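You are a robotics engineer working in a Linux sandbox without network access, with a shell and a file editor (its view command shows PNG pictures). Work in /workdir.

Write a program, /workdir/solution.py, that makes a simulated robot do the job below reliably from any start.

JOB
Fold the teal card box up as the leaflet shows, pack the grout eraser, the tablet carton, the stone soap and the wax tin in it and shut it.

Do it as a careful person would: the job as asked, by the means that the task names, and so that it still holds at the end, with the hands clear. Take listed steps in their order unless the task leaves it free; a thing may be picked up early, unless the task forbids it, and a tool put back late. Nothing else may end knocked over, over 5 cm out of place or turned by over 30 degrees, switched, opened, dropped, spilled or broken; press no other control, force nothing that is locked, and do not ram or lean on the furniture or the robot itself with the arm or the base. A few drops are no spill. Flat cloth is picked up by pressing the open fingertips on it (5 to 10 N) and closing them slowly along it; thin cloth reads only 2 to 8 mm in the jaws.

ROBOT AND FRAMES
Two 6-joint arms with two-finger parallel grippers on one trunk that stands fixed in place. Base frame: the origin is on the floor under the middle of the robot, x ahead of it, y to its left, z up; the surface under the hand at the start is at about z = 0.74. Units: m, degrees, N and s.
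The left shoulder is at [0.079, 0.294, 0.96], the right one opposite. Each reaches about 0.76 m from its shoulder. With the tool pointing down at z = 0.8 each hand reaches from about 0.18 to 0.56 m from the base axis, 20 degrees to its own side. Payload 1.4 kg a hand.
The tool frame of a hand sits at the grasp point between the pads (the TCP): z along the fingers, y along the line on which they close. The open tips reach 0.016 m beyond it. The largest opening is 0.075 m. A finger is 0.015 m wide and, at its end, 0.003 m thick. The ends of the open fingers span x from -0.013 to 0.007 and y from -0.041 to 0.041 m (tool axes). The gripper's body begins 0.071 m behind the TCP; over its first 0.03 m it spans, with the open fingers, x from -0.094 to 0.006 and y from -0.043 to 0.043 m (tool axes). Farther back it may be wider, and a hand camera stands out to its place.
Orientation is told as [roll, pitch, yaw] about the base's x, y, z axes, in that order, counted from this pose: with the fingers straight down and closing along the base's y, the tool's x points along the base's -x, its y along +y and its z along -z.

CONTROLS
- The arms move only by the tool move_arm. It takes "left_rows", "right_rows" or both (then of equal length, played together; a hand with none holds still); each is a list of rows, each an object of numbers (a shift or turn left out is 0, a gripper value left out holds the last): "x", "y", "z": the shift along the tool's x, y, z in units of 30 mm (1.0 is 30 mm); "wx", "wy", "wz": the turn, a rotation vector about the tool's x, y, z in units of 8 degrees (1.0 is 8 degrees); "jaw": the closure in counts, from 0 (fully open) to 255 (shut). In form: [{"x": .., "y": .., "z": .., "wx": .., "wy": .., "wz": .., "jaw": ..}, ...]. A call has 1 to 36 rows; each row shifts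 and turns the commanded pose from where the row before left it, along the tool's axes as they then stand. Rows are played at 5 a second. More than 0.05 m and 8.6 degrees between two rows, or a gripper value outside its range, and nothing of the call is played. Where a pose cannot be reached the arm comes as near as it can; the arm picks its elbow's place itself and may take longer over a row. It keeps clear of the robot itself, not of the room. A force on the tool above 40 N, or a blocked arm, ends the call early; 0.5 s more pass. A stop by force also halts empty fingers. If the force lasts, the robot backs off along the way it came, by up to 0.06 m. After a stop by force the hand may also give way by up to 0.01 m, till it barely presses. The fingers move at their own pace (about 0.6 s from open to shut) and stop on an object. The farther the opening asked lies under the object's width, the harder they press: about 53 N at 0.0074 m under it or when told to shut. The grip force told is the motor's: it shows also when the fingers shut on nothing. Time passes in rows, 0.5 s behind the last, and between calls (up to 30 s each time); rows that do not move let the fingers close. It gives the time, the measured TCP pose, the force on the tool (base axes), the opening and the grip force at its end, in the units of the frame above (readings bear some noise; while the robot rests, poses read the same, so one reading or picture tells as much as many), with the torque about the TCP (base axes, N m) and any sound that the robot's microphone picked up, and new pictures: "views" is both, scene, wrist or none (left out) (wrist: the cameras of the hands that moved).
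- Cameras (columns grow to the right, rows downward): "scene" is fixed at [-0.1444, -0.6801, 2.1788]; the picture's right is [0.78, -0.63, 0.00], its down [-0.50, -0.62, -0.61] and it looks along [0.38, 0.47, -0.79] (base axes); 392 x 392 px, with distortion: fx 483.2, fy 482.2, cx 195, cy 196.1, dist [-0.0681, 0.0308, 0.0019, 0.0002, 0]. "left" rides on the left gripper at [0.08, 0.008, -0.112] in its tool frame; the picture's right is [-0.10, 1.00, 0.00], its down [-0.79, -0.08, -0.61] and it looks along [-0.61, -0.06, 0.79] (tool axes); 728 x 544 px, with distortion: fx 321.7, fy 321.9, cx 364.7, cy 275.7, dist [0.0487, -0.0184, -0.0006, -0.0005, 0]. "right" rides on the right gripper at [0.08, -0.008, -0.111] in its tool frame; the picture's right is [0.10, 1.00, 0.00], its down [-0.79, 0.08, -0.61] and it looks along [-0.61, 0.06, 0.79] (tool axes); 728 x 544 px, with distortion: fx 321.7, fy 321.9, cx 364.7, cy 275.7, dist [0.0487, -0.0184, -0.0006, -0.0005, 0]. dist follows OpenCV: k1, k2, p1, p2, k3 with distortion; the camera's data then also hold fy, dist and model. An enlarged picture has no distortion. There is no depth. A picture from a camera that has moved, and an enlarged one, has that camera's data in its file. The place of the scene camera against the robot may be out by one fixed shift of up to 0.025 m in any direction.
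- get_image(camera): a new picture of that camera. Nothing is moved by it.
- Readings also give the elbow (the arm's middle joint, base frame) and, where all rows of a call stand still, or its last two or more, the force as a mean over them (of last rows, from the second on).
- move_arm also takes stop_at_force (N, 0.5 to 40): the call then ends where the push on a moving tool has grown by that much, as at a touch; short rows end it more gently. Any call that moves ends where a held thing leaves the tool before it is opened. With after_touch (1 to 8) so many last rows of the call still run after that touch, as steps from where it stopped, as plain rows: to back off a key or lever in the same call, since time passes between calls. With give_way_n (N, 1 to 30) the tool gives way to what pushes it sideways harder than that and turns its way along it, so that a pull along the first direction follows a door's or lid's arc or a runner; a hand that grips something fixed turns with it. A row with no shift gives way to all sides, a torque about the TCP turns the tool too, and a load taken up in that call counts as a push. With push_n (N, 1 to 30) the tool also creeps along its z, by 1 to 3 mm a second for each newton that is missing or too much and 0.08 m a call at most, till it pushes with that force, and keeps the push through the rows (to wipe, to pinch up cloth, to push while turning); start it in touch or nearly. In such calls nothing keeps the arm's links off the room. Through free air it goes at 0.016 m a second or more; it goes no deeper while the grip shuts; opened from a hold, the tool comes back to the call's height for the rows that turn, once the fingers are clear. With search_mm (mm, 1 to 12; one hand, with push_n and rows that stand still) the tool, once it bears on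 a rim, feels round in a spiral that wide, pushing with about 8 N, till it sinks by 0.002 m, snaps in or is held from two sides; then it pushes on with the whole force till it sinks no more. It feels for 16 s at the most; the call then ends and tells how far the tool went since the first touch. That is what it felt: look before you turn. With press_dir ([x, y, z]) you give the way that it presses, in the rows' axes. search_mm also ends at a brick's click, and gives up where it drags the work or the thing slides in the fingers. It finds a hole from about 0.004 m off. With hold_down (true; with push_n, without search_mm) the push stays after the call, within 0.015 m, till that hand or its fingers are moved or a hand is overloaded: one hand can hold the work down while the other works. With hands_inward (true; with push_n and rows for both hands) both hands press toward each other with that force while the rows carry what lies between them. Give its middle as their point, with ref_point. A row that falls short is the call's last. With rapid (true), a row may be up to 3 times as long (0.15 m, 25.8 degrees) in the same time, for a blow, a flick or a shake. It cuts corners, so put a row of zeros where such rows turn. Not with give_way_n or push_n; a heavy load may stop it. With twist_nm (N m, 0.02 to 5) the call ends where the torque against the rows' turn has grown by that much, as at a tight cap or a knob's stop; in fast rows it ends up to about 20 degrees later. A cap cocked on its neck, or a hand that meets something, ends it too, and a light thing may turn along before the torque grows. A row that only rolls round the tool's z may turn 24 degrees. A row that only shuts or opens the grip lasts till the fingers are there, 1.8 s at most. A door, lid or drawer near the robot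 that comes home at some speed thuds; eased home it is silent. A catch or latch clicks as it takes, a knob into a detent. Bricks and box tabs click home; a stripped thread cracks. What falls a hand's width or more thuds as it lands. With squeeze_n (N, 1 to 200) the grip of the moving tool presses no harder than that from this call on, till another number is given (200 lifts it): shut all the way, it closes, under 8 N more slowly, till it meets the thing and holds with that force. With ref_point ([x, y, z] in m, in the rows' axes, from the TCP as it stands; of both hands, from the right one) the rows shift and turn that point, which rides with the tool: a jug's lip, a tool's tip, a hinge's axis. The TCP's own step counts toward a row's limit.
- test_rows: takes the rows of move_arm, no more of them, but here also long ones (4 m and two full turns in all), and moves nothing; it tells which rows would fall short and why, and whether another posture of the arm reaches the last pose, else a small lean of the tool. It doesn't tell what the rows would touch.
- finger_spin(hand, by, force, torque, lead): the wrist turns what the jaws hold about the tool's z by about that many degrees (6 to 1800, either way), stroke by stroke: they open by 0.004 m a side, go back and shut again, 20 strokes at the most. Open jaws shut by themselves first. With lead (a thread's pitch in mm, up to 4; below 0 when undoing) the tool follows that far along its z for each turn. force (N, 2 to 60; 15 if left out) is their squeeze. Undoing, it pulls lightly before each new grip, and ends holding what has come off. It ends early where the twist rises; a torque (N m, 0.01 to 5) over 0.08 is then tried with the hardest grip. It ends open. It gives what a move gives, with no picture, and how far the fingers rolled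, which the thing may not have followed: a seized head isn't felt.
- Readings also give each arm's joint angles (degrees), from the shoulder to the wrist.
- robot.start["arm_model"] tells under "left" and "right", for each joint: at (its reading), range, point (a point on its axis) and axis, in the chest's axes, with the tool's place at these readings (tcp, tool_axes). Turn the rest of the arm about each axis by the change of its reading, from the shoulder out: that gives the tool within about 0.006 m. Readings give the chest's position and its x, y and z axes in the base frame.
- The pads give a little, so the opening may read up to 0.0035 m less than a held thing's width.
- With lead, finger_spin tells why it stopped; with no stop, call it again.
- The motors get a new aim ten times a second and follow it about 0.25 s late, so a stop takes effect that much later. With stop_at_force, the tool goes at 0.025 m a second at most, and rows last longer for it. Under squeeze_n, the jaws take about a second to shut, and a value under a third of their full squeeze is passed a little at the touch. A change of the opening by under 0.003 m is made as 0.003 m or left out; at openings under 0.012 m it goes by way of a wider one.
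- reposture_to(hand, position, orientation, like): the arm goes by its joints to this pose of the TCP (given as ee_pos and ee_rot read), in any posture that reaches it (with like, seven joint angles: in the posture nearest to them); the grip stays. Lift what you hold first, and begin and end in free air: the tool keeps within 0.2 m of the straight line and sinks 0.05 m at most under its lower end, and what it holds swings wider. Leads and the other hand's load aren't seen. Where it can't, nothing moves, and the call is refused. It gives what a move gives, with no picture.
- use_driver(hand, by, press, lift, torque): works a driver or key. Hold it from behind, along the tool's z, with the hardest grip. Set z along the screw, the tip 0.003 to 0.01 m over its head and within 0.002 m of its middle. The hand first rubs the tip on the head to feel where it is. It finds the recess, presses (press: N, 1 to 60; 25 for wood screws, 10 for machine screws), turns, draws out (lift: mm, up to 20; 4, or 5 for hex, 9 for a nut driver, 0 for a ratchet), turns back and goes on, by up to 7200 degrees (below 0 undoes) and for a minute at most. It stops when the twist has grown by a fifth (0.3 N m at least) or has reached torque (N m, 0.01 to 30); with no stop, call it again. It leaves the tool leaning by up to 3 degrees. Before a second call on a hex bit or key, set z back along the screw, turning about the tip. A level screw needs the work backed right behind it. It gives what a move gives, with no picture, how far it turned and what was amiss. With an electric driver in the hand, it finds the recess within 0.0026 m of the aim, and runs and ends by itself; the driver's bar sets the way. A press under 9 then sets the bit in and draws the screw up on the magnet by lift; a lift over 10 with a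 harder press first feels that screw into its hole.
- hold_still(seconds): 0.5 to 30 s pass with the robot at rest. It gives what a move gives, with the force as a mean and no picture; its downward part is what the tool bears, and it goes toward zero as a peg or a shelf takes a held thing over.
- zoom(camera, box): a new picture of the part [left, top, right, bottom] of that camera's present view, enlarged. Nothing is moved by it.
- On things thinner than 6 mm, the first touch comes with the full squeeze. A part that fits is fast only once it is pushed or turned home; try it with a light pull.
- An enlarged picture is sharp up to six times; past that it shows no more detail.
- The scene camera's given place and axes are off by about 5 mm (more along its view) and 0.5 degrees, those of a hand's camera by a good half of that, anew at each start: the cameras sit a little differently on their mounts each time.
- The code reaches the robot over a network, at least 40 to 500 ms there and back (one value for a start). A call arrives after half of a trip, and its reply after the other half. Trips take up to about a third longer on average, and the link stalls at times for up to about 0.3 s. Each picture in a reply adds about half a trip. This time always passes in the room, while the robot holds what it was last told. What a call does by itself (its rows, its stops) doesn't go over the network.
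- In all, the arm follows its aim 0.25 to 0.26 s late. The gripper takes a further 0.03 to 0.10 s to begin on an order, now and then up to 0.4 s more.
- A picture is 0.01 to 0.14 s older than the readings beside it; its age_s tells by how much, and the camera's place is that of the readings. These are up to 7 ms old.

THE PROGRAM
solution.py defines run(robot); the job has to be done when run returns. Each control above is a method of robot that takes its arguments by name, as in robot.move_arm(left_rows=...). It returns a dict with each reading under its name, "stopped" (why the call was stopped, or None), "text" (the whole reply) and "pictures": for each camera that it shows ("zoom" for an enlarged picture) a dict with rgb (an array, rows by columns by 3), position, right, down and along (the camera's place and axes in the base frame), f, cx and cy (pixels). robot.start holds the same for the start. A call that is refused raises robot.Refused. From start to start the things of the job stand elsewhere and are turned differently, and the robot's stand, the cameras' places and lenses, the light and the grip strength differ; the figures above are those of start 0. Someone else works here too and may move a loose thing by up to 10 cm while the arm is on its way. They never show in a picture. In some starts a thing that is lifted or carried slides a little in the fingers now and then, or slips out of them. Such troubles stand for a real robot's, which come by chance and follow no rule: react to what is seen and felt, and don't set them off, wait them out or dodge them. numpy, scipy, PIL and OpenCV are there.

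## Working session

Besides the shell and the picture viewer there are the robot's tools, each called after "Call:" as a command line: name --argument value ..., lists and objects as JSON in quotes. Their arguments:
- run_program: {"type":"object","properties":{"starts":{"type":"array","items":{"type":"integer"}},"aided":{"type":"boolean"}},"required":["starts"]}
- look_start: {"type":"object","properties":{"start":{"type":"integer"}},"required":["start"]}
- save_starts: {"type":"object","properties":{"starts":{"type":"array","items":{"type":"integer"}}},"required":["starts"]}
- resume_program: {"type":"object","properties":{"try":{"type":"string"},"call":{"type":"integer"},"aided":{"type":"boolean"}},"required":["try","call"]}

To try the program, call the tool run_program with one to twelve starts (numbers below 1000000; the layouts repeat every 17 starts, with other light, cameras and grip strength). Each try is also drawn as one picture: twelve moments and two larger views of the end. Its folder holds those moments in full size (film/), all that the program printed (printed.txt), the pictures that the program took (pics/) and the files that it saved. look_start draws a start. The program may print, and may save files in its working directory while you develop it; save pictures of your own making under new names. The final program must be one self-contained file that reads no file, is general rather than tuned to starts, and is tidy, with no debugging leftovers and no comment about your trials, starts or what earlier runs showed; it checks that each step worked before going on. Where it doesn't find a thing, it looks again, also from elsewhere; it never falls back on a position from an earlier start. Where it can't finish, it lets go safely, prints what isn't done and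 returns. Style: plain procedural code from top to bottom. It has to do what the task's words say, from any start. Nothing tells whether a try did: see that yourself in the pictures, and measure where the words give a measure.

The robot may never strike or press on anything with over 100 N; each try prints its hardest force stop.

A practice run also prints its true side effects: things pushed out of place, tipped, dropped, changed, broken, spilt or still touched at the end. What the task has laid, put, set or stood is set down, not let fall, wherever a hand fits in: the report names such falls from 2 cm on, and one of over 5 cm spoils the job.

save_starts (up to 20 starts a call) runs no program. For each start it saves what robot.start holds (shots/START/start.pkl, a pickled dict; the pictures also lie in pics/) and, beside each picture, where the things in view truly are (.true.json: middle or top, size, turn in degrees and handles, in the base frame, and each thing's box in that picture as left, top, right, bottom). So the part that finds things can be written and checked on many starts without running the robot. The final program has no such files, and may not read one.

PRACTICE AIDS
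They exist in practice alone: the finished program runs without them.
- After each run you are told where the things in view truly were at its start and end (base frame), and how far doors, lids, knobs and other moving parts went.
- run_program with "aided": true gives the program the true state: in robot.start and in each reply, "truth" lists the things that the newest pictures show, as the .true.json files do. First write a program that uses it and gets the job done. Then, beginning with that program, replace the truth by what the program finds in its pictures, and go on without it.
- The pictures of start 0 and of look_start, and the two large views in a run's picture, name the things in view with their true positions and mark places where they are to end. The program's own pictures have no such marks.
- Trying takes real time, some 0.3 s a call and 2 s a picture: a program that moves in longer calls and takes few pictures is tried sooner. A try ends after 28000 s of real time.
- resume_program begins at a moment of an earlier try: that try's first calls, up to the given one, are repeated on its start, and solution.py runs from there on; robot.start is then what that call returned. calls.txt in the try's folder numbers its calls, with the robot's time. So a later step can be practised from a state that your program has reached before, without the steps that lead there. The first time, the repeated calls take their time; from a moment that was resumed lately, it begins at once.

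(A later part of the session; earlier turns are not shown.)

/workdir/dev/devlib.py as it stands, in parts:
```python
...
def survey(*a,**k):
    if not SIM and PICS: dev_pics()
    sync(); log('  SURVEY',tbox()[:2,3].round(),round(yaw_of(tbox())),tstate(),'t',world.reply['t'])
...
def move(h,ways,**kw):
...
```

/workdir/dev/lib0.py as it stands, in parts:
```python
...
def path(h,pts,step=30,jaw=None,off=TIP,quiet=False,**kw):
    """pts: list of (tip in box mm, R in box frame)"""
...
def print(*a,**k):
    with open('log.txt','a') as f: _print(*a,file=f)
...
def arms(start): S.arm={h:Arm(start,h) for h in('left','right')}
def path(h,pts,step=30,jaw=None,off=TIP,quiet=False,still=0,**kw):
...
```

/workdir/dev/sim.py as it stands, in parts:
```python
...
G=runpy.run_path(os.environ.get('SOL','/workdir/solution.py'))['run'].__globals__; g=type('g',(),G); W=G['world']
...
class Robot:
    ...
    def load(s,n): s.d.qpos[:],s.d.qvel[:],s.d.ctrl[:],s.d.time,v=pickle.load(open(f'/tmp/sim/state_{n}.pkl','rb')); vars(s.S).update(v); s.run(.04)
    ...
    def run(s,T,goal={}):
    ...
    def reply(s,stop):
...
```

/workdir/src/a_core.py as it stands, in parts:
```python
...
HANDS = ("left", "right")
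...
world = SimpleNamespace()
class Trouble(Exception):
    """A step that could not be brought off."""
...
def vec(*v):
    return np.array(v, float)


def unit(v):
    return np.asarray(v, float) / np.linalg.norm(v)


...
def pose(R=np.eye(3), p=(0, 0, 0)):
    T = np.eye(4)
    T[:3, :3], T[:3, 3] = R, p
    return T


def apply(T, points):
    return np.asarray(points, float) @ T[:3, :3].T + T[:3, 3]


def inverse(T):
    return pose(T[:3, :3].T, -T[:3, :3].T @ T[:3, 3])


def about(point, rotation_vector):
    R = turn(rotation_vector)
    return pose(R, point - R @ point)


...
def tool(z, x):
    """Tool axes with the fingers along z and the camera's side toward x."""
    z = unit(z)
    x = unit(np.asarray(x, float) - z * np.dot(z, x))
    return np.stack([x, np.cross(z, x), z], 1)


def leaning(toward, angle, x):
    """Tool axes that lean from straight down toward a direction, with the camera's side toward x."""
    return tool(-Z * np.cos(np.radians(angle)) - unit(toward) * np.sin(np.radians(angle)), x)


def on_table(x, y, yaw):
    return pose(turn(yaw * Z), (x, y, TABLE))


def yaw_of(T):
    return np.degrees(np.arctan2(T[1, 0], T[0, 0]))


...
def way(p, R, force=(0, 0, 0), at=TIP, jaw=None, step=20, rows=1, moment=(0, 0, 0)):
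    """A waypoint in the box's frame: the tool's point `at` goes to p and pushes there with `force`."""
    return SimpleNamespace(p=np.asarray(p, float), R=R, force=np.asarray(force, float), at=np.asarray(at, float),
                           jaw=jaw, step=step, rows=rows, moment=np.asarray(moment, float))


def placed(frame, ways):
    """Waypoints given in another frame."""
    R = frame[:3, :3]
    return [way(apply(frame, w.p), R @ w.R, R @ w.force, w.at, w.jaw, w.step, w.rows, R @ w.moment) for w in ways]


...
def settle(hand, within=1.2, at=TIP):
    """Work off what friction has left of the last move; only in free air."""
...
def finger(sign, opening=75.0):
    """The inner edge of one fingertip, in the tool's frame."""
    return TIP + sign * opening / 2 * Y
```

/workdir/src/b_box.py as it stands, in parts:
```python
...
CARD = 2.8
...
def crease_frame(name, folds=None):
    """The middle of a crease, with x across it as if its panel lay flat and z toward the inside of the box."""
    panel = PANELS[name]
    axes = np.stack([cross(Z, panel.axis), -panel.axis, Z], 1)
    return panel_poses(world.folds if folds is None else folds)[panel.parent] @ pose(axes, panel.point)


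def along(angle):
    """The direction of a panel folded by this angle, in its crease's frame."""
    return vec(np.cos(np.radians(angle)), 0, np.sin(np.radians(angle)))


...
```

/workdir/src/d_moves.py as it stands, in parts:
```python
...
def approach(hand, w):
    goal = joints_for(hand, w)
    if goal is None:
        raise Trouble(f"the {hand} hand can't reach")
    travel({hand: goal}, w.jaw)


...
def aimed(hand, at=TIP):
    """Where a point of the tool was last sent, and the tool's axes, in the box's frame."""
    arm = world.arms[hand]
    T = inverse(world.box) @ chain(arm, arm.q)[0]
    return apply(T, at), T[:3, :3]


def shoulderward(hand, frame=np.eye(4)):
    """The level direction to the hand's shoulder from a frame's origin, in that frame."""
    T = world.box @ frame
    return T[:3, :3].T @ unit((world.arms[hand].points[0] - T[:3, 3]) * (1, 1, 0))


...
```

```bash
cd /workdir; cat dev/sim.py; cat dev/i4.py dev/h1.py dev/reach.py dev/mk.sh dev/logs.sh
```

```text
"""My own rough model of the robot and the box, for designing moves: python3 dev/sim.py START [x y yaw] [hinge=angle ...]"""
import sys,os,pickle,runpy,json,glob,time,numpy as np,mujoco,cv2
from scipy.spatial.transform import Rotation as Rot
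OUT=os.environ.get('OUT','/tmp/sim'); os.makedirs(OUT,exist_ok=True); os.chdir(OUT); open('log.txt','w')
G=runpy.run_path(os.environ.get('SOL','/workdir/solution.py'))['run'].__globals__; g=type('g',(),G); W=G['world']
P=G['PANELS']; HANDS=G['HANDS']; chain=G['chain']; sag=G['sag']; pose=G['pose']; turn=G['turn']
LONG={'side-':'left side','side+':'right side','front ear-':'left front ear','front ear+':'right front ear','back ear-':'left back ear','back ear+':'right back ear','front':'front wall','top':'wall top','inner':'inner wall','back':'back wall','lid':'lid','flap':'lid flap','wing-':'left lid wing','wing+':'right lid wing'}
LEN={'side':127,'front ear':40,'back ear':40,'front':175,'top':168,'inner':167,'back':173,'lid':165,'flap':154,'wing':110}
f=lambda v,s=1e-3:' '.join(f'{x*s:.6g}' for x in np.ravel(v))
quat=lambda R:f(Rot.from_matrix(R).as_quat()[[3,0,1,2]],1)
def build(st,things,box,err):
    assets=[]; act=[]; eq=[]
    def mesh(n,V,rgba,extra=''):
        assets.append(f'<mesh name="{n}" vertex="{f(V)}"/>'); return f'<geom name="{n}" type="mesh" mesh="{n}" rgba="{rgba}" {extra}/>'
    def bx(n,lo,hi,rgba,extra=''): lo,hi=np.array(lo,float),np.array(hi,float); return f'<geom name="{n}" type="box" pos="{f((lo+hi)/2)}" size="{f((hi-lo)/2)}" rgba="{rgba}" {extra}/>'
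    arms={}; s=''
    for k,h in enumerate(HANDS):
        a=arms[h]=G['make_arm'](st,h); a.seat=np.eye(4); G['set_errors'](a,G['USUAL_ERRORS']+err[k]); prev=np.zeros(3); c=f'contype="{2<<k}" conaffinity="{1|(4>>k)}"'; dark='.25 .25 .28 1' if k==0 else '.35 .25 .25 1'
        for i in range(6):
            kp=G['STIFFNESS'][i]/1000
            s+=f'<body pos="{f(a.points[i]-prev)}" gravcomp="1"><inertial pos="0 0 0" mass="{[.2,.3,1.2,.8,.3,.3][i]}" diaginertia="1e-3 1e-3 1e-3"/><joint name="{h}{i}" axis="{f(a.axes[i],1)}" damping="{[5,5,5,1.2,1.2,1][i]}" armature="{[.03,.03,.03,.005,.005,.005][i]}" frictionloss="{kp*G["FRICTION_LAG"][i]*1.1}" solreffriction="0.004 1" solimpfriction=".99 .99 .001"/>'
            if 0<i<5: s+=f'<geom name="{h[0]}.link{i}" type="capsule" fromto="0 0 0 {f(a.points[i+1]-a.points[i])}" size=".03" rgba=".8 .8 .8 1" {c}/>'
            act.append(f'<position joint="{h}{i}" kp="{kp}"/>'); prev=a.points[i]
        s+=f'<body name="{h}" pos="{f(a.home[:3,3]-prev)}" quat="{quat(a.home[:3,:3])}" gravcomp="1"><inertial pos="-.04 0 -.1" mass=".5" diaginertia="1e-3 1e-3 1e-3"/>'
        s+=bx(h[0]+'.body',(-96,-43,-100),(6,43,-68),dark,c)+bx(h[0]+'.cam',(62,-24,-135),(105,24,-98),dark,c)+bx(h[0]+'.arm',(0,-15,-125),(70,15,-108),dark,c)+f'<geom name="{h[0]}.motor" type="cylinder" fromto="-.0445 0 -.1 -.0445 0 -.15" size=".03" rgba="{dark}" {c}/>'
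        for sg in (1,-1):
            n=h[0]+'.f'+'+-'[sg<0]; sec=lambda z,x0,x1,t:[(x,sg*y,z) for x in (x0,x1) for y in (0,t)]
            s+=f'<body gravcomp="1"><inertial pos="0 0 0" mass=".08" diaginertia="1e-4 1e-4 1e-4"/><joint name="{n}" type="slide" axis="0 {sg} 0" damping="30" armature=".5" frictionloss="1" range="0 .0375"/>'
            s+=mesh(n,sec(16,-7,4,2.2)+sec(-9,-29.5,4,7),dark,c+' friction=".85" priority="1"')+mesh(n+'2',sec(-9,-29.5,4,7)+sec(-54,-70,6,26)+sec(-68,-80,6,26),dark,c+' friction=".6" priority="1"')+'</body>'
        act.append(f'<position joint="{h[0]}.f+" kp="28800" forcerange="-106 106"/>'); eq.append(f'<joint joint1="{h[0]}.f+" joint2="{h[0]}.f-" solref=".004 1" solimp=".999 .999 .001"/>')
        s+='</body>'*7
    def panel(n,org):
        p=P[n]; o=np.zeros(3) if p.point is None else p.point; V=p.outline.copy(); col='.1 .6 .6 1' if n.rstrip('+-') in('floor','front','side','back','lid') else '.15 .75 .55 1'
        if n=='inner': V=V[[4,5,6,7]]
        if n=='floor': V=V*(0.985,0.98)
        area=cv2.contourArea(V.astype('float32')); m=area*0.55e-6*5
        t=f'<body name="{n}" pos="{f(o-org)}" gravcomp="0.8">' if p.parent else f'<body name="floor" pos="{f(box[:3,3])}" quat="{quat(box[:3,:3])}" gravcomp="0.8"><freejoint name="floor"/>'
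        if p.parent: t+=f'<joint name="{n}" axis="{f(p.axis,1)}" stiffness="{LEN[n.rstrip("+-")]*0.047*57.3e-3}" damping=".004" armature="5e-5" range="-30 175"/>'
        t+=mesh(n,[np.r_[v,z]-o for v in V for z in (0,2.8)],col,f'mass="{m}"')
        return t+''.join(panel(c,o) for c in P if P[c].parent==n)+'</body>'
    s+=panel('floor',np.zeros(3))
    for t in things:
        if 'yaw' not in t or 'centre' not in t: continue
        n=t['name']; R=turn([0,0,t['yaw']]); z=np.array(t['size'])*1000; c=np.array(t['centre'])*1000
        if 'tray' in n:
            s+=f'<body name="{n}" pos="{f((c[0],c[1],740))}" quat="{quat(R)}">'+bx('tray',(-85,-110,0),(85,110,4),'.5 .5 .5 1')+''.join(bx(f'tray{i}',lo+(0,),hi+(12,),'.5 .5 .5 1') for i,(lo,hi) in enumerate([((-85,-110),(-82,110)),((82,-110),(85,110)),((-85,-110),(85,-107)),((-85,107),(85,110))]))+'</body>'
        elif 'teal' not in n:
            s+=f'<body name="{n}" pos="{f((c[0],c[1],744.05+z[2]/2))}" quat="{quat(R)}"><freejoint/><geom name="{n}" mass=".04" rgba=".7 .4 .2 1" '+(f'type="cylinder" size="{f(z[1:]/2)}"' if 'tin' in n else f'type="box" size="{f(z/2)}"')+'/></body>'
    x=f'''<mujoco><option timestep=".002" integrator="implicitfast" cone="elliptic" impratio="10" iterations="30" tolerance="1e-6"><flag sleep="disable"/></option><default><geom friction=".5" solref=".004 1" solimp=".98 .998 .0005"/></default><asset>{''.join(assets)}</asset><worldbody>
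    <geom name="table" type="plane" pos="0 0 .74" size="2 2 .1" rgba=".8 .75 .65 1"/>{s}</worldbody><equality>{''.join(eq)}</equality><actuator>{''.join(act)}</actuator></mujoco>'''
    return mujoco.MjModel.from_xml_string(x),arms
class Robot:
    class Refused(Exception): pass
    def __init__(s,n,box=None,folds={},seed=None):
        st=s.st=pickle.load(open(f'/workdir/shots/{n}/start.pkl','rb')); s.things={t['name']:t for p in glob.glob(f'/workdir/shots/{n}/pics/*.true.json') for t in json.load(open(p))['things']}
        b=s.things['teal card box']; box=box or (b['centre'][0]*1000,b['centre'][1]*1000,b['yaw'])
        err=np.zeros((2,17)) if seed is None else np.random.default_rng(seed).normal(size=(2,17))*np.r_[.1,.06,.08,.3,.3,.5,np.zeros(11)]
        s.m,s.arms=build(st,s.things.values(),pose(turn([0,0,box[2]]),(*box[:2],740)),err); m=s.m; d=s.d=mujoco.MjData(m); s.S=S=type(W)()
        s.hq=np.array([m.joint(n).qposadr[0] for n in LONG]); s.k0=m.jnt_stiffness.copy(); S.rest=np.array([folds.get(n,0.) for n in LONG],float); d.qpos[s.hq]=np.radians(S.rest); S.latched=False
        s.jq={h:m.joint(h+'0').qposadr[0]+np.arange(6) for h in HANDS}; s.ja={h:7*k+np.arange(6) for k,h in enumerate(HANDS)}; S.cmd={}; S.q={}; S.jaw={h:75. for h in HANDS}; S.sq={h:53 for h in HANDS}
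        for h in HANDS:
            a=s.arms[h]; q=S.q[h]=np.radians(st[h+'_joint angles'])[[0,1,3,4,5,6]]; d.qpos[s.jq[h]]=d.ctrl[s.ja[h]]=q+sag(a,q)-a.zero; S.cmd[h]=chain(a.told,q)[0]
            d.joint(h[0]+'.f+').qpos=d.joint(h[0]+'.f-').qpos=d.ctrl[s.ja[h][0]+6]=.0375
        s.snd=[]; s.seen={}; s.film=[]; s.run(.3); s.start=s.reply(None)|{k:st[k] for k in('arm_model','chest axes','chest position','pictures')}
    def save(s,n): pickle.dump((s.d.qpos.copy(),s.d.qvel.copy(),s.d.ctrl.copy(),s.d.time,vars(s.S)),open(f'/tmp/sim/state_{n}.pkl','wb'))
    def load(s,n): s.d.qpos[:],s.d.qvel[:],s.d.ctrl[:],s.d.time,v=pickle.load(open(f'/tmp/sim/state_{n}.pkl','rb')); vars(s.S).update(v); s.run(.04)
    def q(s,h): a=s.arms[h]; q=s.d.qpos[s.jq[h]]+a.zero; return q-sag(a,q)
    def wrench(s,h):
        T,p,ax=chain(s.arms[h],s.d.qpos[s.jq[h]]+s.arms[h].zero); J=np.hstack([np.cross(ax,T[:3,3]-p),ax]); tau=-G['STIFFNESS']*(s.d.ctrl[s.ja[h]]-s.d.qpos[s.jq[h]])+np.array([5,5,5,1.2,1.2,1])*1000*s.d.qvel[s.jq[h]]
        return np.r_[np.linalg.lstsq(J[:,:3],tau,rcond=1e-3)[0],0,0,0]
    def run(s,T,goal={}):
        m,d,S=s.m,s.d,s.S; n=max(1,round(T/.02)); c0=d.ctrl.copy()
        for i in range(n):
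            for h in HANDS:
                if h in goal: d.ctrl[s.ja[h]]=c0[s.ja[h]]+(goal[h]-c0[s.ja[h]])*(i+1)/n
                j=s.ja[h][0]+6; d.ctrl[j]+=np.clip((S.jaw[h] if S.jaw[h]>.1 else -8)/2000-d.ctrl[j],-.00125,.00125); m.actuator_forcerange[j,0]=-2*S.sq[h]
            th=np.degrees(d.qpos[s.hq]); e=np.maximum(25,.5*abs(th)); S.rest=np.clip(S.rest,th-e,th+e); S.rest+=np.where(th-S.rest>15,np.maximum(.6*th-S.rest,0),0)*.02/9
            m.qpos_spring[s.hq]=np.radians(S.rest); i_=list(LONG).index('inner'); m.jnt_stiffness[:]=s.k0
            tip=G['apply'](G['panel_poses'](dict(zip(LONG,th)))['inner'],(0,-164.6,1.4))
            if not S.latched and tip[1]<-58.5 and tip[2]<2.5 and th[i_]>45: S.latched=True; s.snd.append('click')
            if S.latched:
                for k in('front','top','inner'): m.jnt_stiffness[m.joint(k).id]=8; m.qpos_spring[m.joint(k).qposadr[0]]=np.pi/2
            mujoco.mj_step(m,d,10)
            for k,v in s.contacts().items(): s.seen[k]=max(v,s.seen.get(k,0))
    def contacts(s):
        o={}; d=s.d; F=d.efc_force; ad=d.contact.efc_address
        for (a,b),e in zip(d.contact.geom,ad):
            if e>=0 and F[e]>0.1: k=(a,b); o[k]=o.get(k,0)+F[e]
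        return o
    def touch(s,ever=False):
        o=s.seen if ever else s.contacts(); N=lambda i:s.m.geom(i).name.replace('front ear','fe').replace('back ear','be'); r=' '.join(f'{N(a)}/{N(b)}:{v:.0f}' for (a,b),v in o.items() if v>.6 and not('table' in N(a) and '.' not in N(b))); s.seen={}; return r
    def reply(s,stop):
        r={'stopped':stop,'text':'\n'.join([stop or '']+s.snd),'t':round(s.d.time,1),'pictures':{}}; s.snd=[]; T=[]
        for h in HANDS:
            q=s.q(h); X=chain(s.arms[h].told,q)[0]; w=s.wrench(h)
            r|={h+'_ee_pos':X[:3,3]/1000,h+'_ee_rot':Rot.from_matrix(X[:3,:3]@np.diag([-1,1,-1])).as_euler('xyz',degrees=True),h+'_joint angles':np.insert(np.degrees(q),2,0),h+'_opening':2*s.d.joint(h[0]+'.f+').qpos[0],h+'_gripper_force':abs(s.d.actuator_force[s.ja[h][0]+6])/2,h+'_force':w[:3],h+'_moment':w[3:]}
        for n,t in s.things.items():
            if n=='teal card box' or 'teal' not in n and 'yaw' in t and 'centre' in t:
                b=s.d.body('floor' if 'teal' in n else n); R=b.xmat.reshape(3,3); T.append(t|{'centre':b.xpos+(0,0,.001*('teal' in n)),'yaw':np.degrees(np.arctan2(R[1,0],R[0,0])),'tilt':round(np.degrees(np.arccos(min(1,R[2,2]))))})
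        r['truth']=T+[{'name':'teal card box '+LONG[n],'now':np.degrees(s.d.qpos[j])} for n,j in zip(LONG,s.hq)]; return r
    def move_arm(s,left_rows=(),right_rows=(),squeeze_n=None,**kw):
        S=s.S; rows={'left':left_rows,'right':right_rows}; stop=None; s.run(.2)
        for i in range(max(map(len,rows.values()))):
            goal={}
            for h,R in rows.items():
                if not R: continue
                r=R[i]; a=s.arms[h]; S.cmd[h]=S.cmd[h]@pose(turn([8*r.get(k,0) for k in('wx','wy','wz')]),[30*r.get(k,0) for k in 'xyz'])
                q,e=G['solve_joints'](a.told,S.cmd[h],S.q[h]); S.q[h]=q; goal[h]=q+sag(a,s.q(h))-a.zero
                if e>3: stop='out of reach'
                if 'jaw' in r: S.jaw[h]=75*(1-r['jaw']/255)
                if squeeze_n: S.sq[h]=min(53,squeeze_n)
            s.run(.2,goal)
            if any(np.linalg.norm(s.wrench(h)[:3])>40 for h in goal): stop='force'
            if stop:
                for h in HANDS: q=S.q[h]=s.q(h); S.cmd[h]=chain(s.arms[h].told,q)[0]; s.d.ctrl[s.ja[h]]=s.d.qpos[s.jq[h]]
                break
        s.run(.5); return s.reply(stop)
    def hold_still(s,seconds): s.run(seconds); return s.reply(None)
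    def get_image(s,camera): return {}
    def view(s,eye=(1,-.8,.7),at=(0,0,30),span=380,size=(400,300)):
        b=s.d.body('floor'); R=turn([0,0,np.degrees(np.arctan2(b.xmat[3],b.xmat[0]))]); z=-R@G['unit'](eye); x=G['unit'](np.cross(z,[0,0,1])); y=np.cross(z,x); o=b.xpos+R@at/1000-z*1.2; w,h=size
        u,v=np.meshgrid(np.arange(w)-w/2,np.arange(h)-h/2); V=z+(u[...,None]*x+v[...,None]*y)*span/1200/w; N=w*h; gid=np.zeros(N,'i4'); dist=np.zeros(N); nr=np.zeros(3*N)
        mujoco.mj_multiRay(s.m,s.d,o,V.ravel(),None,1,-1,gid,dist,nr,N,5.); sh=.55+.45*abs(nr.reshape(-1,3)@G['unit'](-z*.5+x*.4+(0,0,.8)))
        im=(s.m.geom_rgba[gid,:3]*sh[:,None]*255).reshape(h,w,3); e=gid.reshape(h,w); im[1:,1:][(e[1:,1:]!=e[:-1,1:])|(e[1:,1:]!=e[1:,:-1])]*=.6; return im.astype('uint8')
    def snap(s,tag='',**k):
        im=s.view(**k); cv2.putText(im,tag,(4,14),0,.5,(0,0,0),1); s.film.append(im)
    def reel(s):
        F=s.film; c=min(4,len(F)); F=F+[F[0]*0]*(-len(F)%c); cv2.imwrite('/workdir/dev/o.png',np.vstack([np.hstack(F[i:i+c]) for i in range(0,len(F),c)])[...,::-1])
if __name__=='__main__':
    A=sys.argv[2:]; kv=dict((a.split('=')[0].replace('fe','front ear').replace('be','back ear'),float(a.split('=')[1])) for a in A if '=' in a); box=[float(a) for a in A if '=' not in a]; seed=kv.pop('seed',None)
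    r=Robot(int(sys.argv[1]),box,kv,seed and int(seed)); G['SIM']=r; t0=time.time()
    try: G['run'](r)
    finally:
        if r.film: r.reel()
        print(open('log.txt').read(),f'sim {r.d.time:.0f} s real {time.time()-t0:.0f} s')
def shove(by, hand='left'):
    spot=vec(-np.sign(by)*139,-85,0); home=shoulderward(hand,pose(p=spot)); R=leaning(home,12,home); ways=[]; last=spot
    for a in np.linspace(0,by+2.5*np.sign(by),8)[1:]:
        T=about(vec(0,120,0),a*Z); ways.append(way(apply(T,spot),T[:3,:3]@R,2*unit(apply(T,spot)-last)-3*Z,step=14)); last=apply(T,spot)
    approach(hand,way(spot+45*Z,R,jaw=0))
    move(hand,[way(spot+6*Z,R),way(spot,R,-3*Z,rows=2)]+ways+[way(last,ways[-1].R,rows=2),way(last+45*Z,ways[-1].R)])
def slide2(goal):
    for _ in range(9):
        yaw=yaw_of(world.box); a=np.clip(goal[2]-yaw,-45,45)*(abs(goal[2]-yaw)>7)
        place=on_table(*goal[:2],yaw+a)@about(vec(0,120,0),-a*Z)
        if np.linalg.norm(place[:2,3]-world.box[:2,3])>(30 if a else 20): drag((shoulderward("left") * (45, 30, 0))[:2], [place], 10)
        elif a: log('shove',a); shove(a)
        else: return
        survey()
def run(robot):
    restore(robot); survey()
    safe(slide2 if which() in (13,8,0) else slide_blank,SIDES_PLACE); ckpt('slid')
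    V={7:dict(),13:dict(pace=3,squeeze=16),0:dict(back=20),3:dict(squeeze=8,press=16),10:dict(squeeze=18,press=26),8:dict(back=16,pace=7)}[which()]; log(V)
    for name in ('side+','side-'):
        for _ in range(2):
            if world.folds[name]>13: break
            dev(SPLIT=3*(name=='side+')); safe(pry,'left',name,45,**V); dev(SPLIT=0); survey()
        if world.folds[name]>11: safe(fold_side,'left',name); survey()
    ckpt('sides')
def run(robot):
    restore(robot,'x')
    hold('left',(0,25),Y,x=-X,a=35)
    h='right'; sg=int(np.sign(lean(-Y,0,-X)[:,1]@Y))
    def w(y,z,l,j,fy,fz,**k): return way((0,y,z),lean(-Y,l,-X),(0,fy,fz),at=finger(sg,j),jaw=j,**k)
    goto(h,w(-175,40,45,0,0,0)); V=dict(eye=(1,-.25,.25),at=(0,-60,50),span=300)
    for t,ws in enumerate([[w(-165,6,45,0,0,0),w(-145,8,45,0,0,0)],[w(-136,45,42,0,1.5,2),w(-112,74,38,0,2.5,2)],[w(-75,88,32,0,3.5,0),w(-40,80,26,20,3,-2.5)],[w(-28,62,22,50,1,-5),w(-27,48,20,50,0,-7)],
        [w(-32,32,15,40,0,-8,rows=2)],[w(-43,22,8,27,0,-6,rows=2)],[w(-53,17,0,16,0,-4,rows=2)],[w(-63,17,0,0,0,-4,rows=3)]]):
        mv(str(t),r=ws); snap(str(t),**V)
import runpy,pickle,numpy as np
G=runpy.run_path('/workdir/solution.py')['run'].__globals__; globals().update({k:v for k,v in G.items() if k[0]!='_'})
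class R: start=pickle.load(open('/workdir/shots/6/start.pkl','rb'))
begin(R)
def ok(h,box,ws,margin=3):
    a=world.arms[h]; q=a.zero; Q=[]
    for w in ws:
        Rr=box[:3,:3]@w.R; q,e=solve_joints(a,pose(Rr,apply(box,w.p)-Rr@w.at),q,60,np.radians(margin)); Q.append(np.degrees(q))
        if e>0.5 or not np.radians(22)<q[2]<np.radians(150): return None
    return np.array(Q)
def B(x,y,yaw): return pose(turn(Z*yaw),(x,y,740))
#!/bin/bash
cd /workdir; cat src/[a-y]_*.py dev/devlib.py "$@" > solution.py; python3 -m py_compile solution.py
#!/bin/bash
# logs.sh RUN [grep pattern] [width]
date; for R in /workdir/runs/$1*; do echo "== $(basename $R)"; grep -E "${2:-.}" $R/log.txt | cut -c1-${3:-170}; grep -A12 Traceback $R/printed.txt | tail -4; done
```

View /workdir/dev/layouts.png

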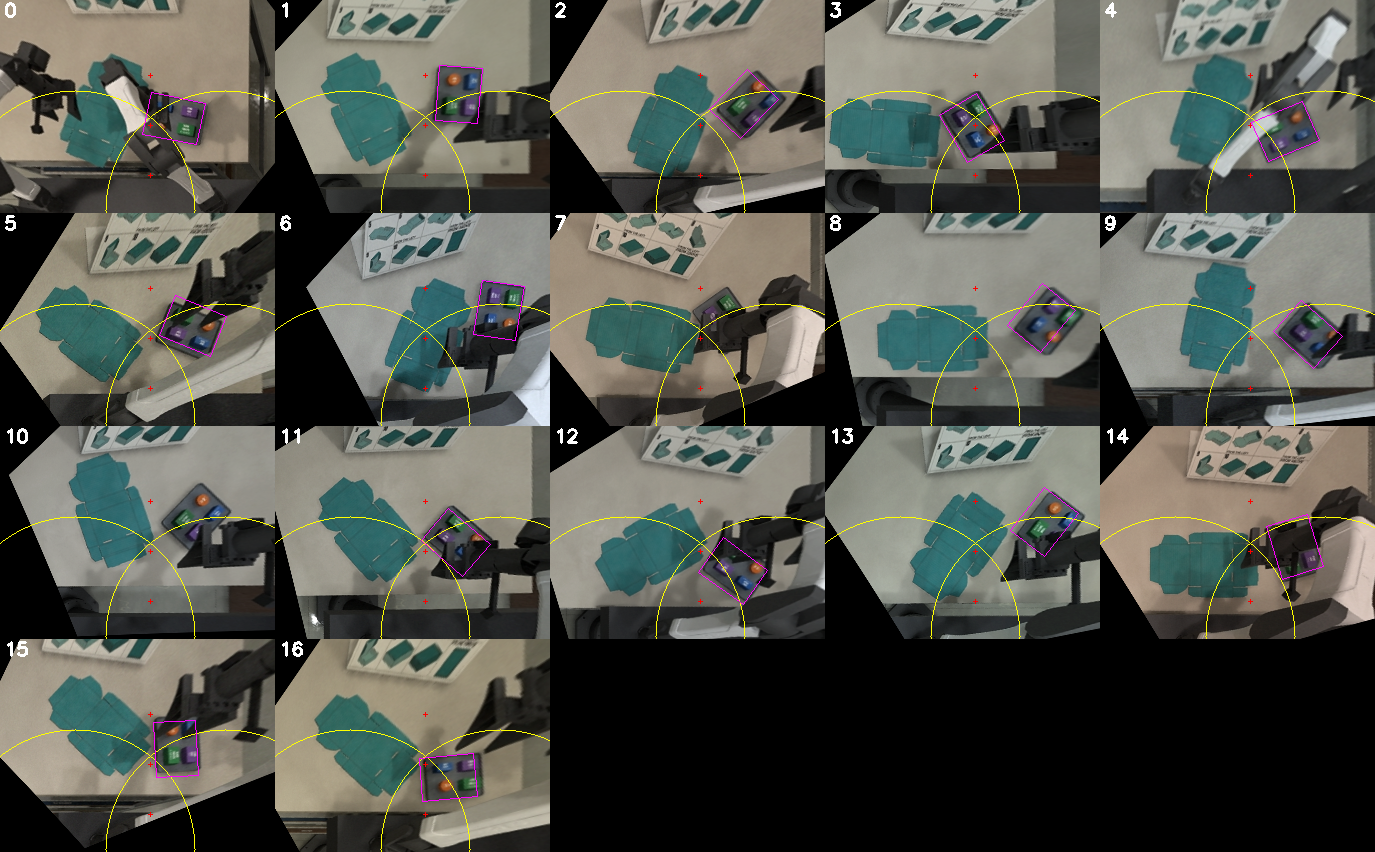

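View /workdir/start0/pics/000_scene.png

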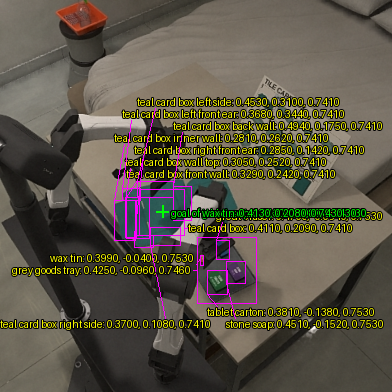

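```bash
cd /workdir; cat dev/j1.py; cut -c1-330 runs/034_start9/log.txt | head -70; python3 -c "
import sys; sys.path.insert(0,'dev')
from reach import *
for h in HANDS:
    a=world.arms[h]; print(np.degrees(a.told.zero).round(), np.degrees(a.limits).round().tolist()); print(a.points.round(), a.axes.round(2), a.home.round(1))
"; grep -h "TEXT" runs/0*/log.txt | grep -iE "itself|body|other|clear" | cut -c1-260 | sed 's/[0-9.-]\+/N/g' | sort | uniq -c | sort -rn | head
```

```text
import re
def run(robot):
    dev_begin(robot); world.box=tbox(); park('left','right'); r=robot
    def rows(h,poses):
        T=world.arms[h].command; out=[]
        for G in poses:
            c=inverse(T)@G; out.append(dict(zip(("x","y","z","wx","wy","wz"),map(float,np.r_[c[:3,3]/30,turn_of(c[:3,:3])/8])))); T=G
        return out
    first=True
    for h,R,tag,ys in (('left',tool(-Z,-X),'cam back',(0,100,200,300,400,500)),('left',tool(-Z,Y),'cam left',(100,200,300,400)),('right',leaning(-X-Y,45,X-Y),'lean45',(100,30,-50))):
        for y in ys:
            s=''
            for z in (760,800,860):
                t=r.test_rows(**{h+'_rows':rows(h,[pose(R,(400,y,z))]+[pose(R,(x,y,z)) for x in range(340,139,-20)])})['text']
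                if first: log(t); first=False
                m=re.search(r'row (\d+): ([^;]*); short by ([\d.]+)',t)
                s+=f' | z{z} '+(f'x{380-20*int(m[1])+float(m[3])*1000:.0f} {m[2][-22:]}' if m else t[:60])
            log(tag,y,s)
    pic('scene')
left hand would fall short: row 11, 12 (row 11: the arm would meet the robot's body; short by 0.011 m and 0.0 degrees; no clear posture reaches the last pose from here)
cam back 0  | z760 x171  meet the robot's body | z800 x171  meet the robot's body | z860 x171  meet the robot's body
cam back 100  | z760 x171  meet the robot's body | z800 x171  meet the robot's body | z860 x171  meet the robot's body
cam back 200  | z760 x193  meet the robot's body | z800 x171  meet the robot's body | z860 x171  meet the robot's body
cam back 300  | z760 x206  meet the robot's body | z800 x216  meet the robot's body | z860 x226  meet the robot's body
cam back 400  | z760 x177  meet the robot's body | z800 x172  meet the robot's body | z860 x171  meet the robot's body
cam back 500  | z760 every row is in reach | z800 every row is in reach | z860 every row is in reach
cam left 100  | z760 x227  meet the robot's body | z800 x227  meet the robot's body | z860 x207  meet the robot's body
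cam left 200  | z760 x227  meet the robot's body | z800 x227  meet the robot's body | z860 x207  meet the robot's body
cam left 300  | z760 x229  meet the robot's body | z800 x227  meet the robot's body | z860 x207  meet the robot's body
cam left 400  | z760 x229  meet the robot's body | z800 x229  meet the robot's body | z860 x207  meet the robot's body
lean45 100  | z760 x299  meet the robot's body | z800 x295  meet the robot's body | z860 x289  meet the robot's body
lean45 30  | z760 x299  meet the robot's body | z800 x295  meet the robot's body | z860 x289  meet the robot's body
lean45 -50  | z760 x299  meet the robot's body | z800 x295  meet the robot's body | z860 x289  meet the robot's body
[46. 21. 85. 74. 90. 46.] [[-148.0, 173.0], [-88.0, 118.0], [2.0, 175.0], [-88.0, 88.0], [2.0, 178.0], [-118.0, 118.0]]
[[  60.  300.  919.]
 [  73.  285.  960.]
 [ 137.  216. 1207.]
 [ 311.   33. 1198.]
 [ 339.    5. 1124.]
 [ 313.   33. 1088.]] [[ 0.   0.  -1. ]
 [ 0.7  0.7  0. ]
 [ 0.7  0.7  0. ]
 [ 0.7  0.7  0. ]
 [ 0.7 -0.7  0. ]
 [-0.  -0.   1. ]] [[ -1.    0.    0.  271.5]
 [  0.    1.    0.   33.9]
 [ -0.    0.   -1.  956.6]
 [  0.    0.    0.    1. ]]
[ -5.   2. 108.  69.  90.  -5.] [[-148.0, 173.0], [-88.0, 118.0], [2.0, 175.0], [-88.0, 88.0], [2.0, 178.0], [-118.0, 118.0]]
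[[  60. -300.  919.]
 [  79. -302.  960.]
 [  87. -303. 1224.]
 [ 337. -324. 1198.]
 [ 378. -327. 1124.]
 [ 339. -323. 1088.]] [[-0.   0.   1. ]
 [ 0.1  1.   0. ]
 [ 0.1  1.   0. ]
 [ 0.1  1.   0. ]
 [-1.   0.1 -0. ]
 [ 0.   0.  -1. ]] [[  -1.    -0.     0.   297.9]
 [  -0.     1.     0.  -323. ]
 [  -0.     0.    -1.   956.6]
 [   0.     0.     0.     1. ]]
      6    TEXT left hand out of reach, approached as far as the arm can: row N (row N: the arm would meet the robot's body; short by N m and N degrees)
      3    TEXT right hand out of reach, approached as far as the arm can: row N (row N: the arm would meet the robot's body; short by N m and N degrees)
```

```bash
cd /workdir; python3 - <<'E'
import json,glob
for n in range(17):
    T={t['name']:t for p in glob.glob(f'shots/{n}/pics/*.true.json') for t in json.load(open(p))['things']}
    if n==1:
        for k,t in T.items(): print(k,{a:b for a,b in t.items() if a!='name'})
    import numpy as np
    t=T.get('grey goods tray')
    if t:
        c=np.array(t['centre'][:2])*1000; a=np.radians(t['yaw']); R=np.array([[np.cos(a),-np.sin(a)],[np.sin(a),np.cos(a)]])
        print(n,[tuple((c+R@v).round().astype(int).tolist()) for v in((85,110),(-85,110),(-85,-110),(85,-110))],[k for k in T if 'teal' not in k and k not in('grey goods tray','wax tin','stone soap','tablet carton','grout eraser')])
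E
```

```text
0 [(321, -188), (487, -220), (529, -4), (363, 28)] []
teal card box {'centre': [0.42, 0.203, 0.741], 'size': [0.173, 0.133, 0.003], 'yaw': -64.0, 'tilt': 0, 'foot_top_z': [0.74, 0.743], 'box': [357, 111, 535, 269]}
grout eraser {'centre': [0.568, -0.175, 0.753], 'size': [0.058, 0.03, 0.019], 'yaw': 175.0, 'tilt': 0, 'foot_top_z': [0.744, 0.763], 'box': [178, 293, 209, 322]}
teal card box inside {'top': [0.421, 0.204, 0.743], 'size': [0.146, 0.096], 'yaw': -64.0}
tablet carton {'centre': [0.475, -0.095, 0.753], 'size': [0.066, 0.042, 0.019], 'yaw': 175.0, 'tilt': 0, 'foot_top_z': [0.744, 0.763], 'box': [199, 237, 247, 283]}
stone soap {'centre': [0.469, -0.167, 0.753], 'size': [0.062, 0.038, 0.018], 'yaw': 175.0, 'tilt': 0, 'foot_top_z': [0.744, 0.762], 'box': [145, 238, 196, 281]}
wax tin {'centre': [0.574, -0.104, 0.753], 'size': [0.044, 0.044, 0.019], 'yaw': 85.0, 'tilt': 0, 'foot_top_z': [0.744, 0.763]}
teal card box inner wall {'centre': [0.293, 0.143, 0.741], 'handles': [[0.28, 0.137, 0.741]], 'moves': 'turns', 'axis': [-0.43, 0.9, 0.0], 'pivot': [0.313, 0.152, 0.741], 'now': 0.0, 'shut_open': [90.0, 0.0], 'box': [313, 9, 484, 155]}
teal card box wall top {'centre': [0.316, 0.154, 0.741], 'moves': 'turns', 'axis': [-0.43, 0.9, 0.0], 'pivot': [0.319, 0.155, 0.741], 'now': -0.0, 'shut_open': [90.0, 0.0], 'box': [334, 60, 486, 161]}
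teal card box front wall {'centre': [0.339, 0.165, 0.741], 'moves': 'turns', 'axis': [-0.43, 0.9, 0.0], 'pivot': [0.36, 0.175, 0.741], 'now': -0.0, 'shut_open': [90.0, 0.0], 'box': [334, 64, 503, 194]}
teal card box right front ear {'centre': [0.384, 0.065, 0.741], 'handles': [[0.362, 0.06, 0.741]], 'moves': 'turns', 'axis': [-0.43, 0.9, 0.0], 'pivot': [0.41, 0.077, 0.741], 'now': -0.0, 'shut_open': [90.0, 0.0], 'box': [307, 155, 356, 212]}
teal card box left front ear {'centre': [0.29, 0.262, 0.741], 'handles': [[0.274, 0.244, 0.741]], 'moves': 'turns', 'axis': [-0.43, 0.9, 0.0], 'pivot': [0.315, 0.275, 0.741], 'now': -0.0, 'shut_open': [90.0, 0.0], 'box': [488, 29, 550, 113]}
teal card box right side {'centre': [0.467, 0.105, 0.741], 'moves': 'turns', 'axis': [-0.9, -0.43, 0.0], 'pivot': [0.457, 0.125, 0.741], 'now': 0.0, 'shut_open': [90.0, 0.0], 'box': [328, 196, 405, 280]}
teal card box left side {'centre': [0.373, 0.302, 0.741], 'moves': 'turns', 'axis': [0.9, 0.43, 0.0], 'pivot': [0.382, 0.281, 0.741], 'now': 0.0, 'shut_open': [90.0, 0.0], 'box': [503, 86, 575, 212]}
grey goods tray {'centre': [0.522, -0.135, 0.746], 'size': [0.17, 0.22, 0.012], 'yaw': 85.0, 'tilt': 0, 'foot_top_z': [0.74, 0.752], 'box': [118, 217, 261, 331]}
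teal card box back wall {'centre': [0.5, 0.242, 0.741], 'moves': 'turns', 'axis': [0.43, -0.9, 0.0], 'pivot': [0.48, 0.232, 0.741], 'now': -0.0, 'shut_open': [90.0, 0.0], 'box': [407, 214, 542, 289]}
teal card box right back ear {'centre': [0.547, 0.143, 0.741], 'handles': [[0.562, 0.155, 0.741]], 'moves': 'turns', 'axis': [0.43, -0.9, 0.0], 'pivot': [0.524, 0.132, 0.741], 'now': 0.0, 'shut_open': [90.0, 0.0], 'box': [380, 269, 419, 299]}
1 [(420, -41), (405, -210), (624, -229), (639, -60)] []
2 [(463, -38), (345, -161), (503, -314), (621, -191)] []
3 [(527, -4), (440, 142), (251, 28), (338, -118)] []
4 [(409, -8), (253, -74), (339, -276), (495, -210)] []
5 [(568, -103), (410, -39), (328, -243), (486, -307)] []
6 [(605, -398), (632, -230), (415, -196), (388, -364)] []
8 [(511, -402), (620, -272), (451, -130), (342, -260)] []
9 [(552, -206), (425, -92), (278, -256), (405, -370)] []
11 [(569, -96), (441, 16), (297, -150), (425, -262)] []
12 [(452, -94), (315, 6), (186, -172), (323, -272)] []
13 [(482, -143), (377, -277), (550, -413), (655, -279)] []
14 [(287, -132), (337, -294), (547, -230), (497, -68)] []
15 [(345, -25), (354, -195), (573, -183), (564, -13)] []
16 [(271, -210), (440, -195), (421, 24), (252, 9)] []
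```

```bash
cd /workdir; python3 - <<'E'
import re
s=open('dev/sim.py').read()
s=s.replace('''            s.run(.2,goal)
''','''            s.run(.2,goal); s.watch()
''')
s=s.replace('''    def hold_still(''','''    def watch(s):
        m,d=s.m,s.d; GG=[[i for i in range(m.ngeom) if m.geom(i).name.startswith(h[0]+'.')] for h in HANDS]
        if np.linalg.norm(d.body('left').xpos-d.body('right').xpos)<.4:
            s.hh=min(s.hh,1000*min(mujoco.mj_geomDistance(m,d,a,b,.1,None) for a in GG[0] for b in GG[1]))
        for h in HANDS:
            b=d.body(h); T=pose(b.xmat.reshape(3,3),b.xpos*1000); mo,ca=G['apply'](T,[(-44.5,0,-125),(100,0,-112)])
            if mo[0]<230 and abs(mo[1])<460: s.flag[h[0]+'MOTOR']=min(s.flag.get(h[0]+'MOTOR',999),mo[0])
            if np.hypot(ca[0]-60,abs(ca[1])-300)<85 or ca[0]<160 and ca[2]<875: s.flag[h[0]+'CAM']=ca[0]
    hh=999; flag={}
    def hold_still(''')
s=s.replace("s.seen={}; return r","s.seen={}; r+=''.join(f' {k}{v:.0f}' for k,v in s.flag.items())+(f' hh{s.hh:.0f}' if s.hh<60 else ''); s.hh=999; s.flag={}; return r")
s=s.replace('<geom friction=".5" solref','<geom friction="{os.environ.get(\'MU\',.5)}" solref').replace('''dark,c+' friction=".85" priority="1"')''','''dark,c+f' friction="{os.environ.get("PAD",.9)}" priority="1"')''')
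open('dev/sim.py','w').write(s)
E
python3 -c "
import ast;ast.parse(open('/workdir/dev/sim.py').read())" ; python3 --version
cat > src/e_fold.py <<'E'
# ---------------------------------------------------------------- shifting the box

SIDES_PLACE = (335, 340, -82)
EARS_PLACE = (400, 300, -25)
FRONT_PLACE = (320, 165, -22)
WINGS_PLACE = (335, 170, -85)
PACKING_PLACE = (315, 140, -28)


def drag(spot, places, press, pull):
    """Set the left fingertips down on a spot in the box's frame and lead them through these changes of that frame."""
    home = shoulderward("left", pose(p=spot))
    R, ways, last = leaning(home, 8, home), [], spot
    for T in places:
        force = pull * unit(apply(T, spot) - last) - press * Z
        last = apply(T, spot)
        ways.append(way(last, T[:3, :3] @ R, force, step=16))
    approach("left", way(spot + 45 * Z, R, jaw=0))
    move("left", [way(spot + 6 * Z, R), way(spot, R, -press * Z, rows=2)] + ways
         + [way(last, ways[-1].R, rows=2), way(last + 45 * Z, ways[-1].R)])


def slide_blank(goal):
    """Drag the flat blank by its floor and shove it round by a front ear till it lies at the goal."""
    pivot = vec(0, 140, 0)
    for _ in range(12):
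        swing = np.clip(goal[2] - yaw_of(world.box), -45, 45)
        swing *= abs(swing) > 8
        place = on_table(*goal[:2], yaw_of(world.box) + swing) @ about(pivot, -swing * Z)
        shift = (inverse(world.box) @ place)[:3, 3] * (1, 1, 0)
        if np.linalg.norm(shift) > (35 if swing else 20):
            spot = shoulderward("left") * (45, 30, 0) + CARD * Z
            drag(spot, [pose(p=shift + 14 * unit(shift))], 10, 5)
        elif swing:
            angles = np.linspace(0, swing * 1.15 + 4 * np.sign(swing), 7)[1:]
            drag(vec(-np.sign(swing) * 139, -85, 0), [about(pivot, a * Z) for a in angles], 3, 2)
        else:
            return
        survey()
    raise Trouble("the blank won't slide into place")


def take_side(hand, name, y, pitch=0):
    """Grip a standing side from above, to carry the box by it."""
    frame, angle = crease_frame(name), world.folds[name]
    side = np.sign(frame[:3, 1] @ -Y)
    R, foot = astride(angle, side, pitch), -side * y * Y
    approach(hand, placed(frame, [way(foot + along(angle) * 75, R, jaw=36)])[0])
    move(hand, placed(frame, [way(foot + along(angle) * 14, R, step=15), way(foot + along(angle) * 14, R, jaw=0, rows=3)]))
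    world.grasp = aimed(hand)


def carry(hand, place=None, tilt=np.eye(4), press=0):
    """Slide the gripped box to a place, or tilt it."""
    p, R = world.grasp
    if place is not None:
        world.box = on_table(*place)
    move(hand, placed(tilt, [way(p, R, -press * Z, step=16, rows=3)]))


def let_go(hand, opening=36):
    p, R = aimed(hand)
    move(hand, [way(p, R, jaw=opening, rows=3), way(p + (0, 0, 65) - 0 * R[:, 2], R, step=25)])


# ---------------------------------------------------------------- folding

def astride(angle, side, pitch=0):
    """Tool axes in a crease's frame for fingers on both faces of a panel at this angle, the camera to one side."""
    return tool(-along(angle) * np.cos(np.radians(pitch)) - side * Y * np.sin(np.radians(pitch)), side * Y)


def pry(hand, name, length, roll=40, press=22, back=22, squeeze=12, pace=5):
    """Start a flat panel: one fingertip pins the card behind the crease while the other lifts the panel's edge."""
    frame = crease_frame(name)
    side = np.sign(shoulderward(hand, frame)[1])
    outer, opening = np.sign(astride(90, side)[0, 1]), min(length + back + 8, 75)
    edge, R = vec(length + 5, 0, -CARD / 2), astride(87.5, side)
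    middle = edge + (-opening / 2, 0, CARD / 2)
    approach(hand, placed(frame, [way(middle + 35 * Z, R, jaw=opening)])[0])
    move(hand, placed(frame, [way(middle + 6 * Z, R)]))
    settle(hand)
    move(hand, placed(frame, [way(middle, R, -press * 0.7 * Z, rows=3), way(middle, R, -press * 0.7 * Z, jaw=0, rows=2)]),
         squeeze_n=squeeze)
    width = world.reply[hand + "_opening"] * 1000
    pinned = vec(length - width - 1.5, 0, CARD / 2)
    move(hand, placed(frame, [way(pinned, astride(90 + angle, side), -press * Z, finger(-outer, width))
                              for angle in np.arange(roll, -2, -pace)[::-1]]))
    move(hand, placed(frame, [way(pinned, astride(90 + roll, side), -6 * Z, finger(-outer), jaw=75, rows=2),
                              way(pinned + 45 * Z, astride(100, side), at=finger(-outer))]), squeeze_n=200)


def roll_ways(start, end, side, pitch, depth, bend=200):
    angles = np.linspace(start, end, int(abs(end - start) / 6.5) + 2)[1:]
    return [way(along(a) * depth, astride(a, side, pitch), -4 * Z, moment=-bend * Y) for a in angles]


def fold_side(hand, name, pitch=15, top=133, dwell=16):
    """Take a started side between the fingers and bend it well past upright, as card springs back."""
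    frame = crease_frame(name)
    side, angle, depth = np.sign(shoulderward(hand, frame)[1]), max(world.folds[name], 40), 21
    R, outer = astride(angle, side, pitch), np.sign(astride(90, side)[0, 1])
    if world.folds[name] < 36:
        ways = [way((62, 0, 40), R, at=finger(outer, 34), jaw=34), way((58, 0, 3), R, at=finger(outer, 34)),
                way((30, 0, 3), R, at=finger(outer, 34), step=10),
                way(along(angle) * depth, R, jaw=10, rows=3)]
    else:
        ways = [way(along(angle) * 75, R, jaw=36), way(along(angle) * depth, R, step=12)]
    ways = placed(frame, ways + [way(along(angle) * depth, R, jaw=0, rows=2)] + roll_ways(angle, top, side, pitch, depth))
    approach(hand, ways[0])
    move(hand, ways[1:])
    wait(dwell)
    R = astride(85, side, pitch)
    move(hand, placed(frame, roll_ways(top, 85, side, pitch, depth, 0) + [way(along(85) * depth, R, jaw=30, rows=2),
                                                                        way(along(85) * 80, R)]))


def sweep_ways(R, y, arc, gap, edge):
    """One finger sweeps a panel round its crease along an arc; the other comes to lie behind the panel it hangs on."""
    at = finger(np.sign(R[2, 1]), gap) + edge * X
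    return [way((x, y, z), R, at=at, jaw=gap, step=12) for x, z in arc]


def fold_ear(hand, name, pitch):
    side = "side" + name[-1]
    frame = crease_frame(name, {side: 86})
    up, front = np.sign(frame[2, 1]), "front" in name
    R = tool(-up * Y * np.cos(np.radians(pitch)) + (X if front else -X) * -np.sin(np.radians(pitch)) * (-1 if front else -1), -X)
    return frame, R
E
grep -n "def wait" src/*.py
```

```text
Python 3.13.15
```

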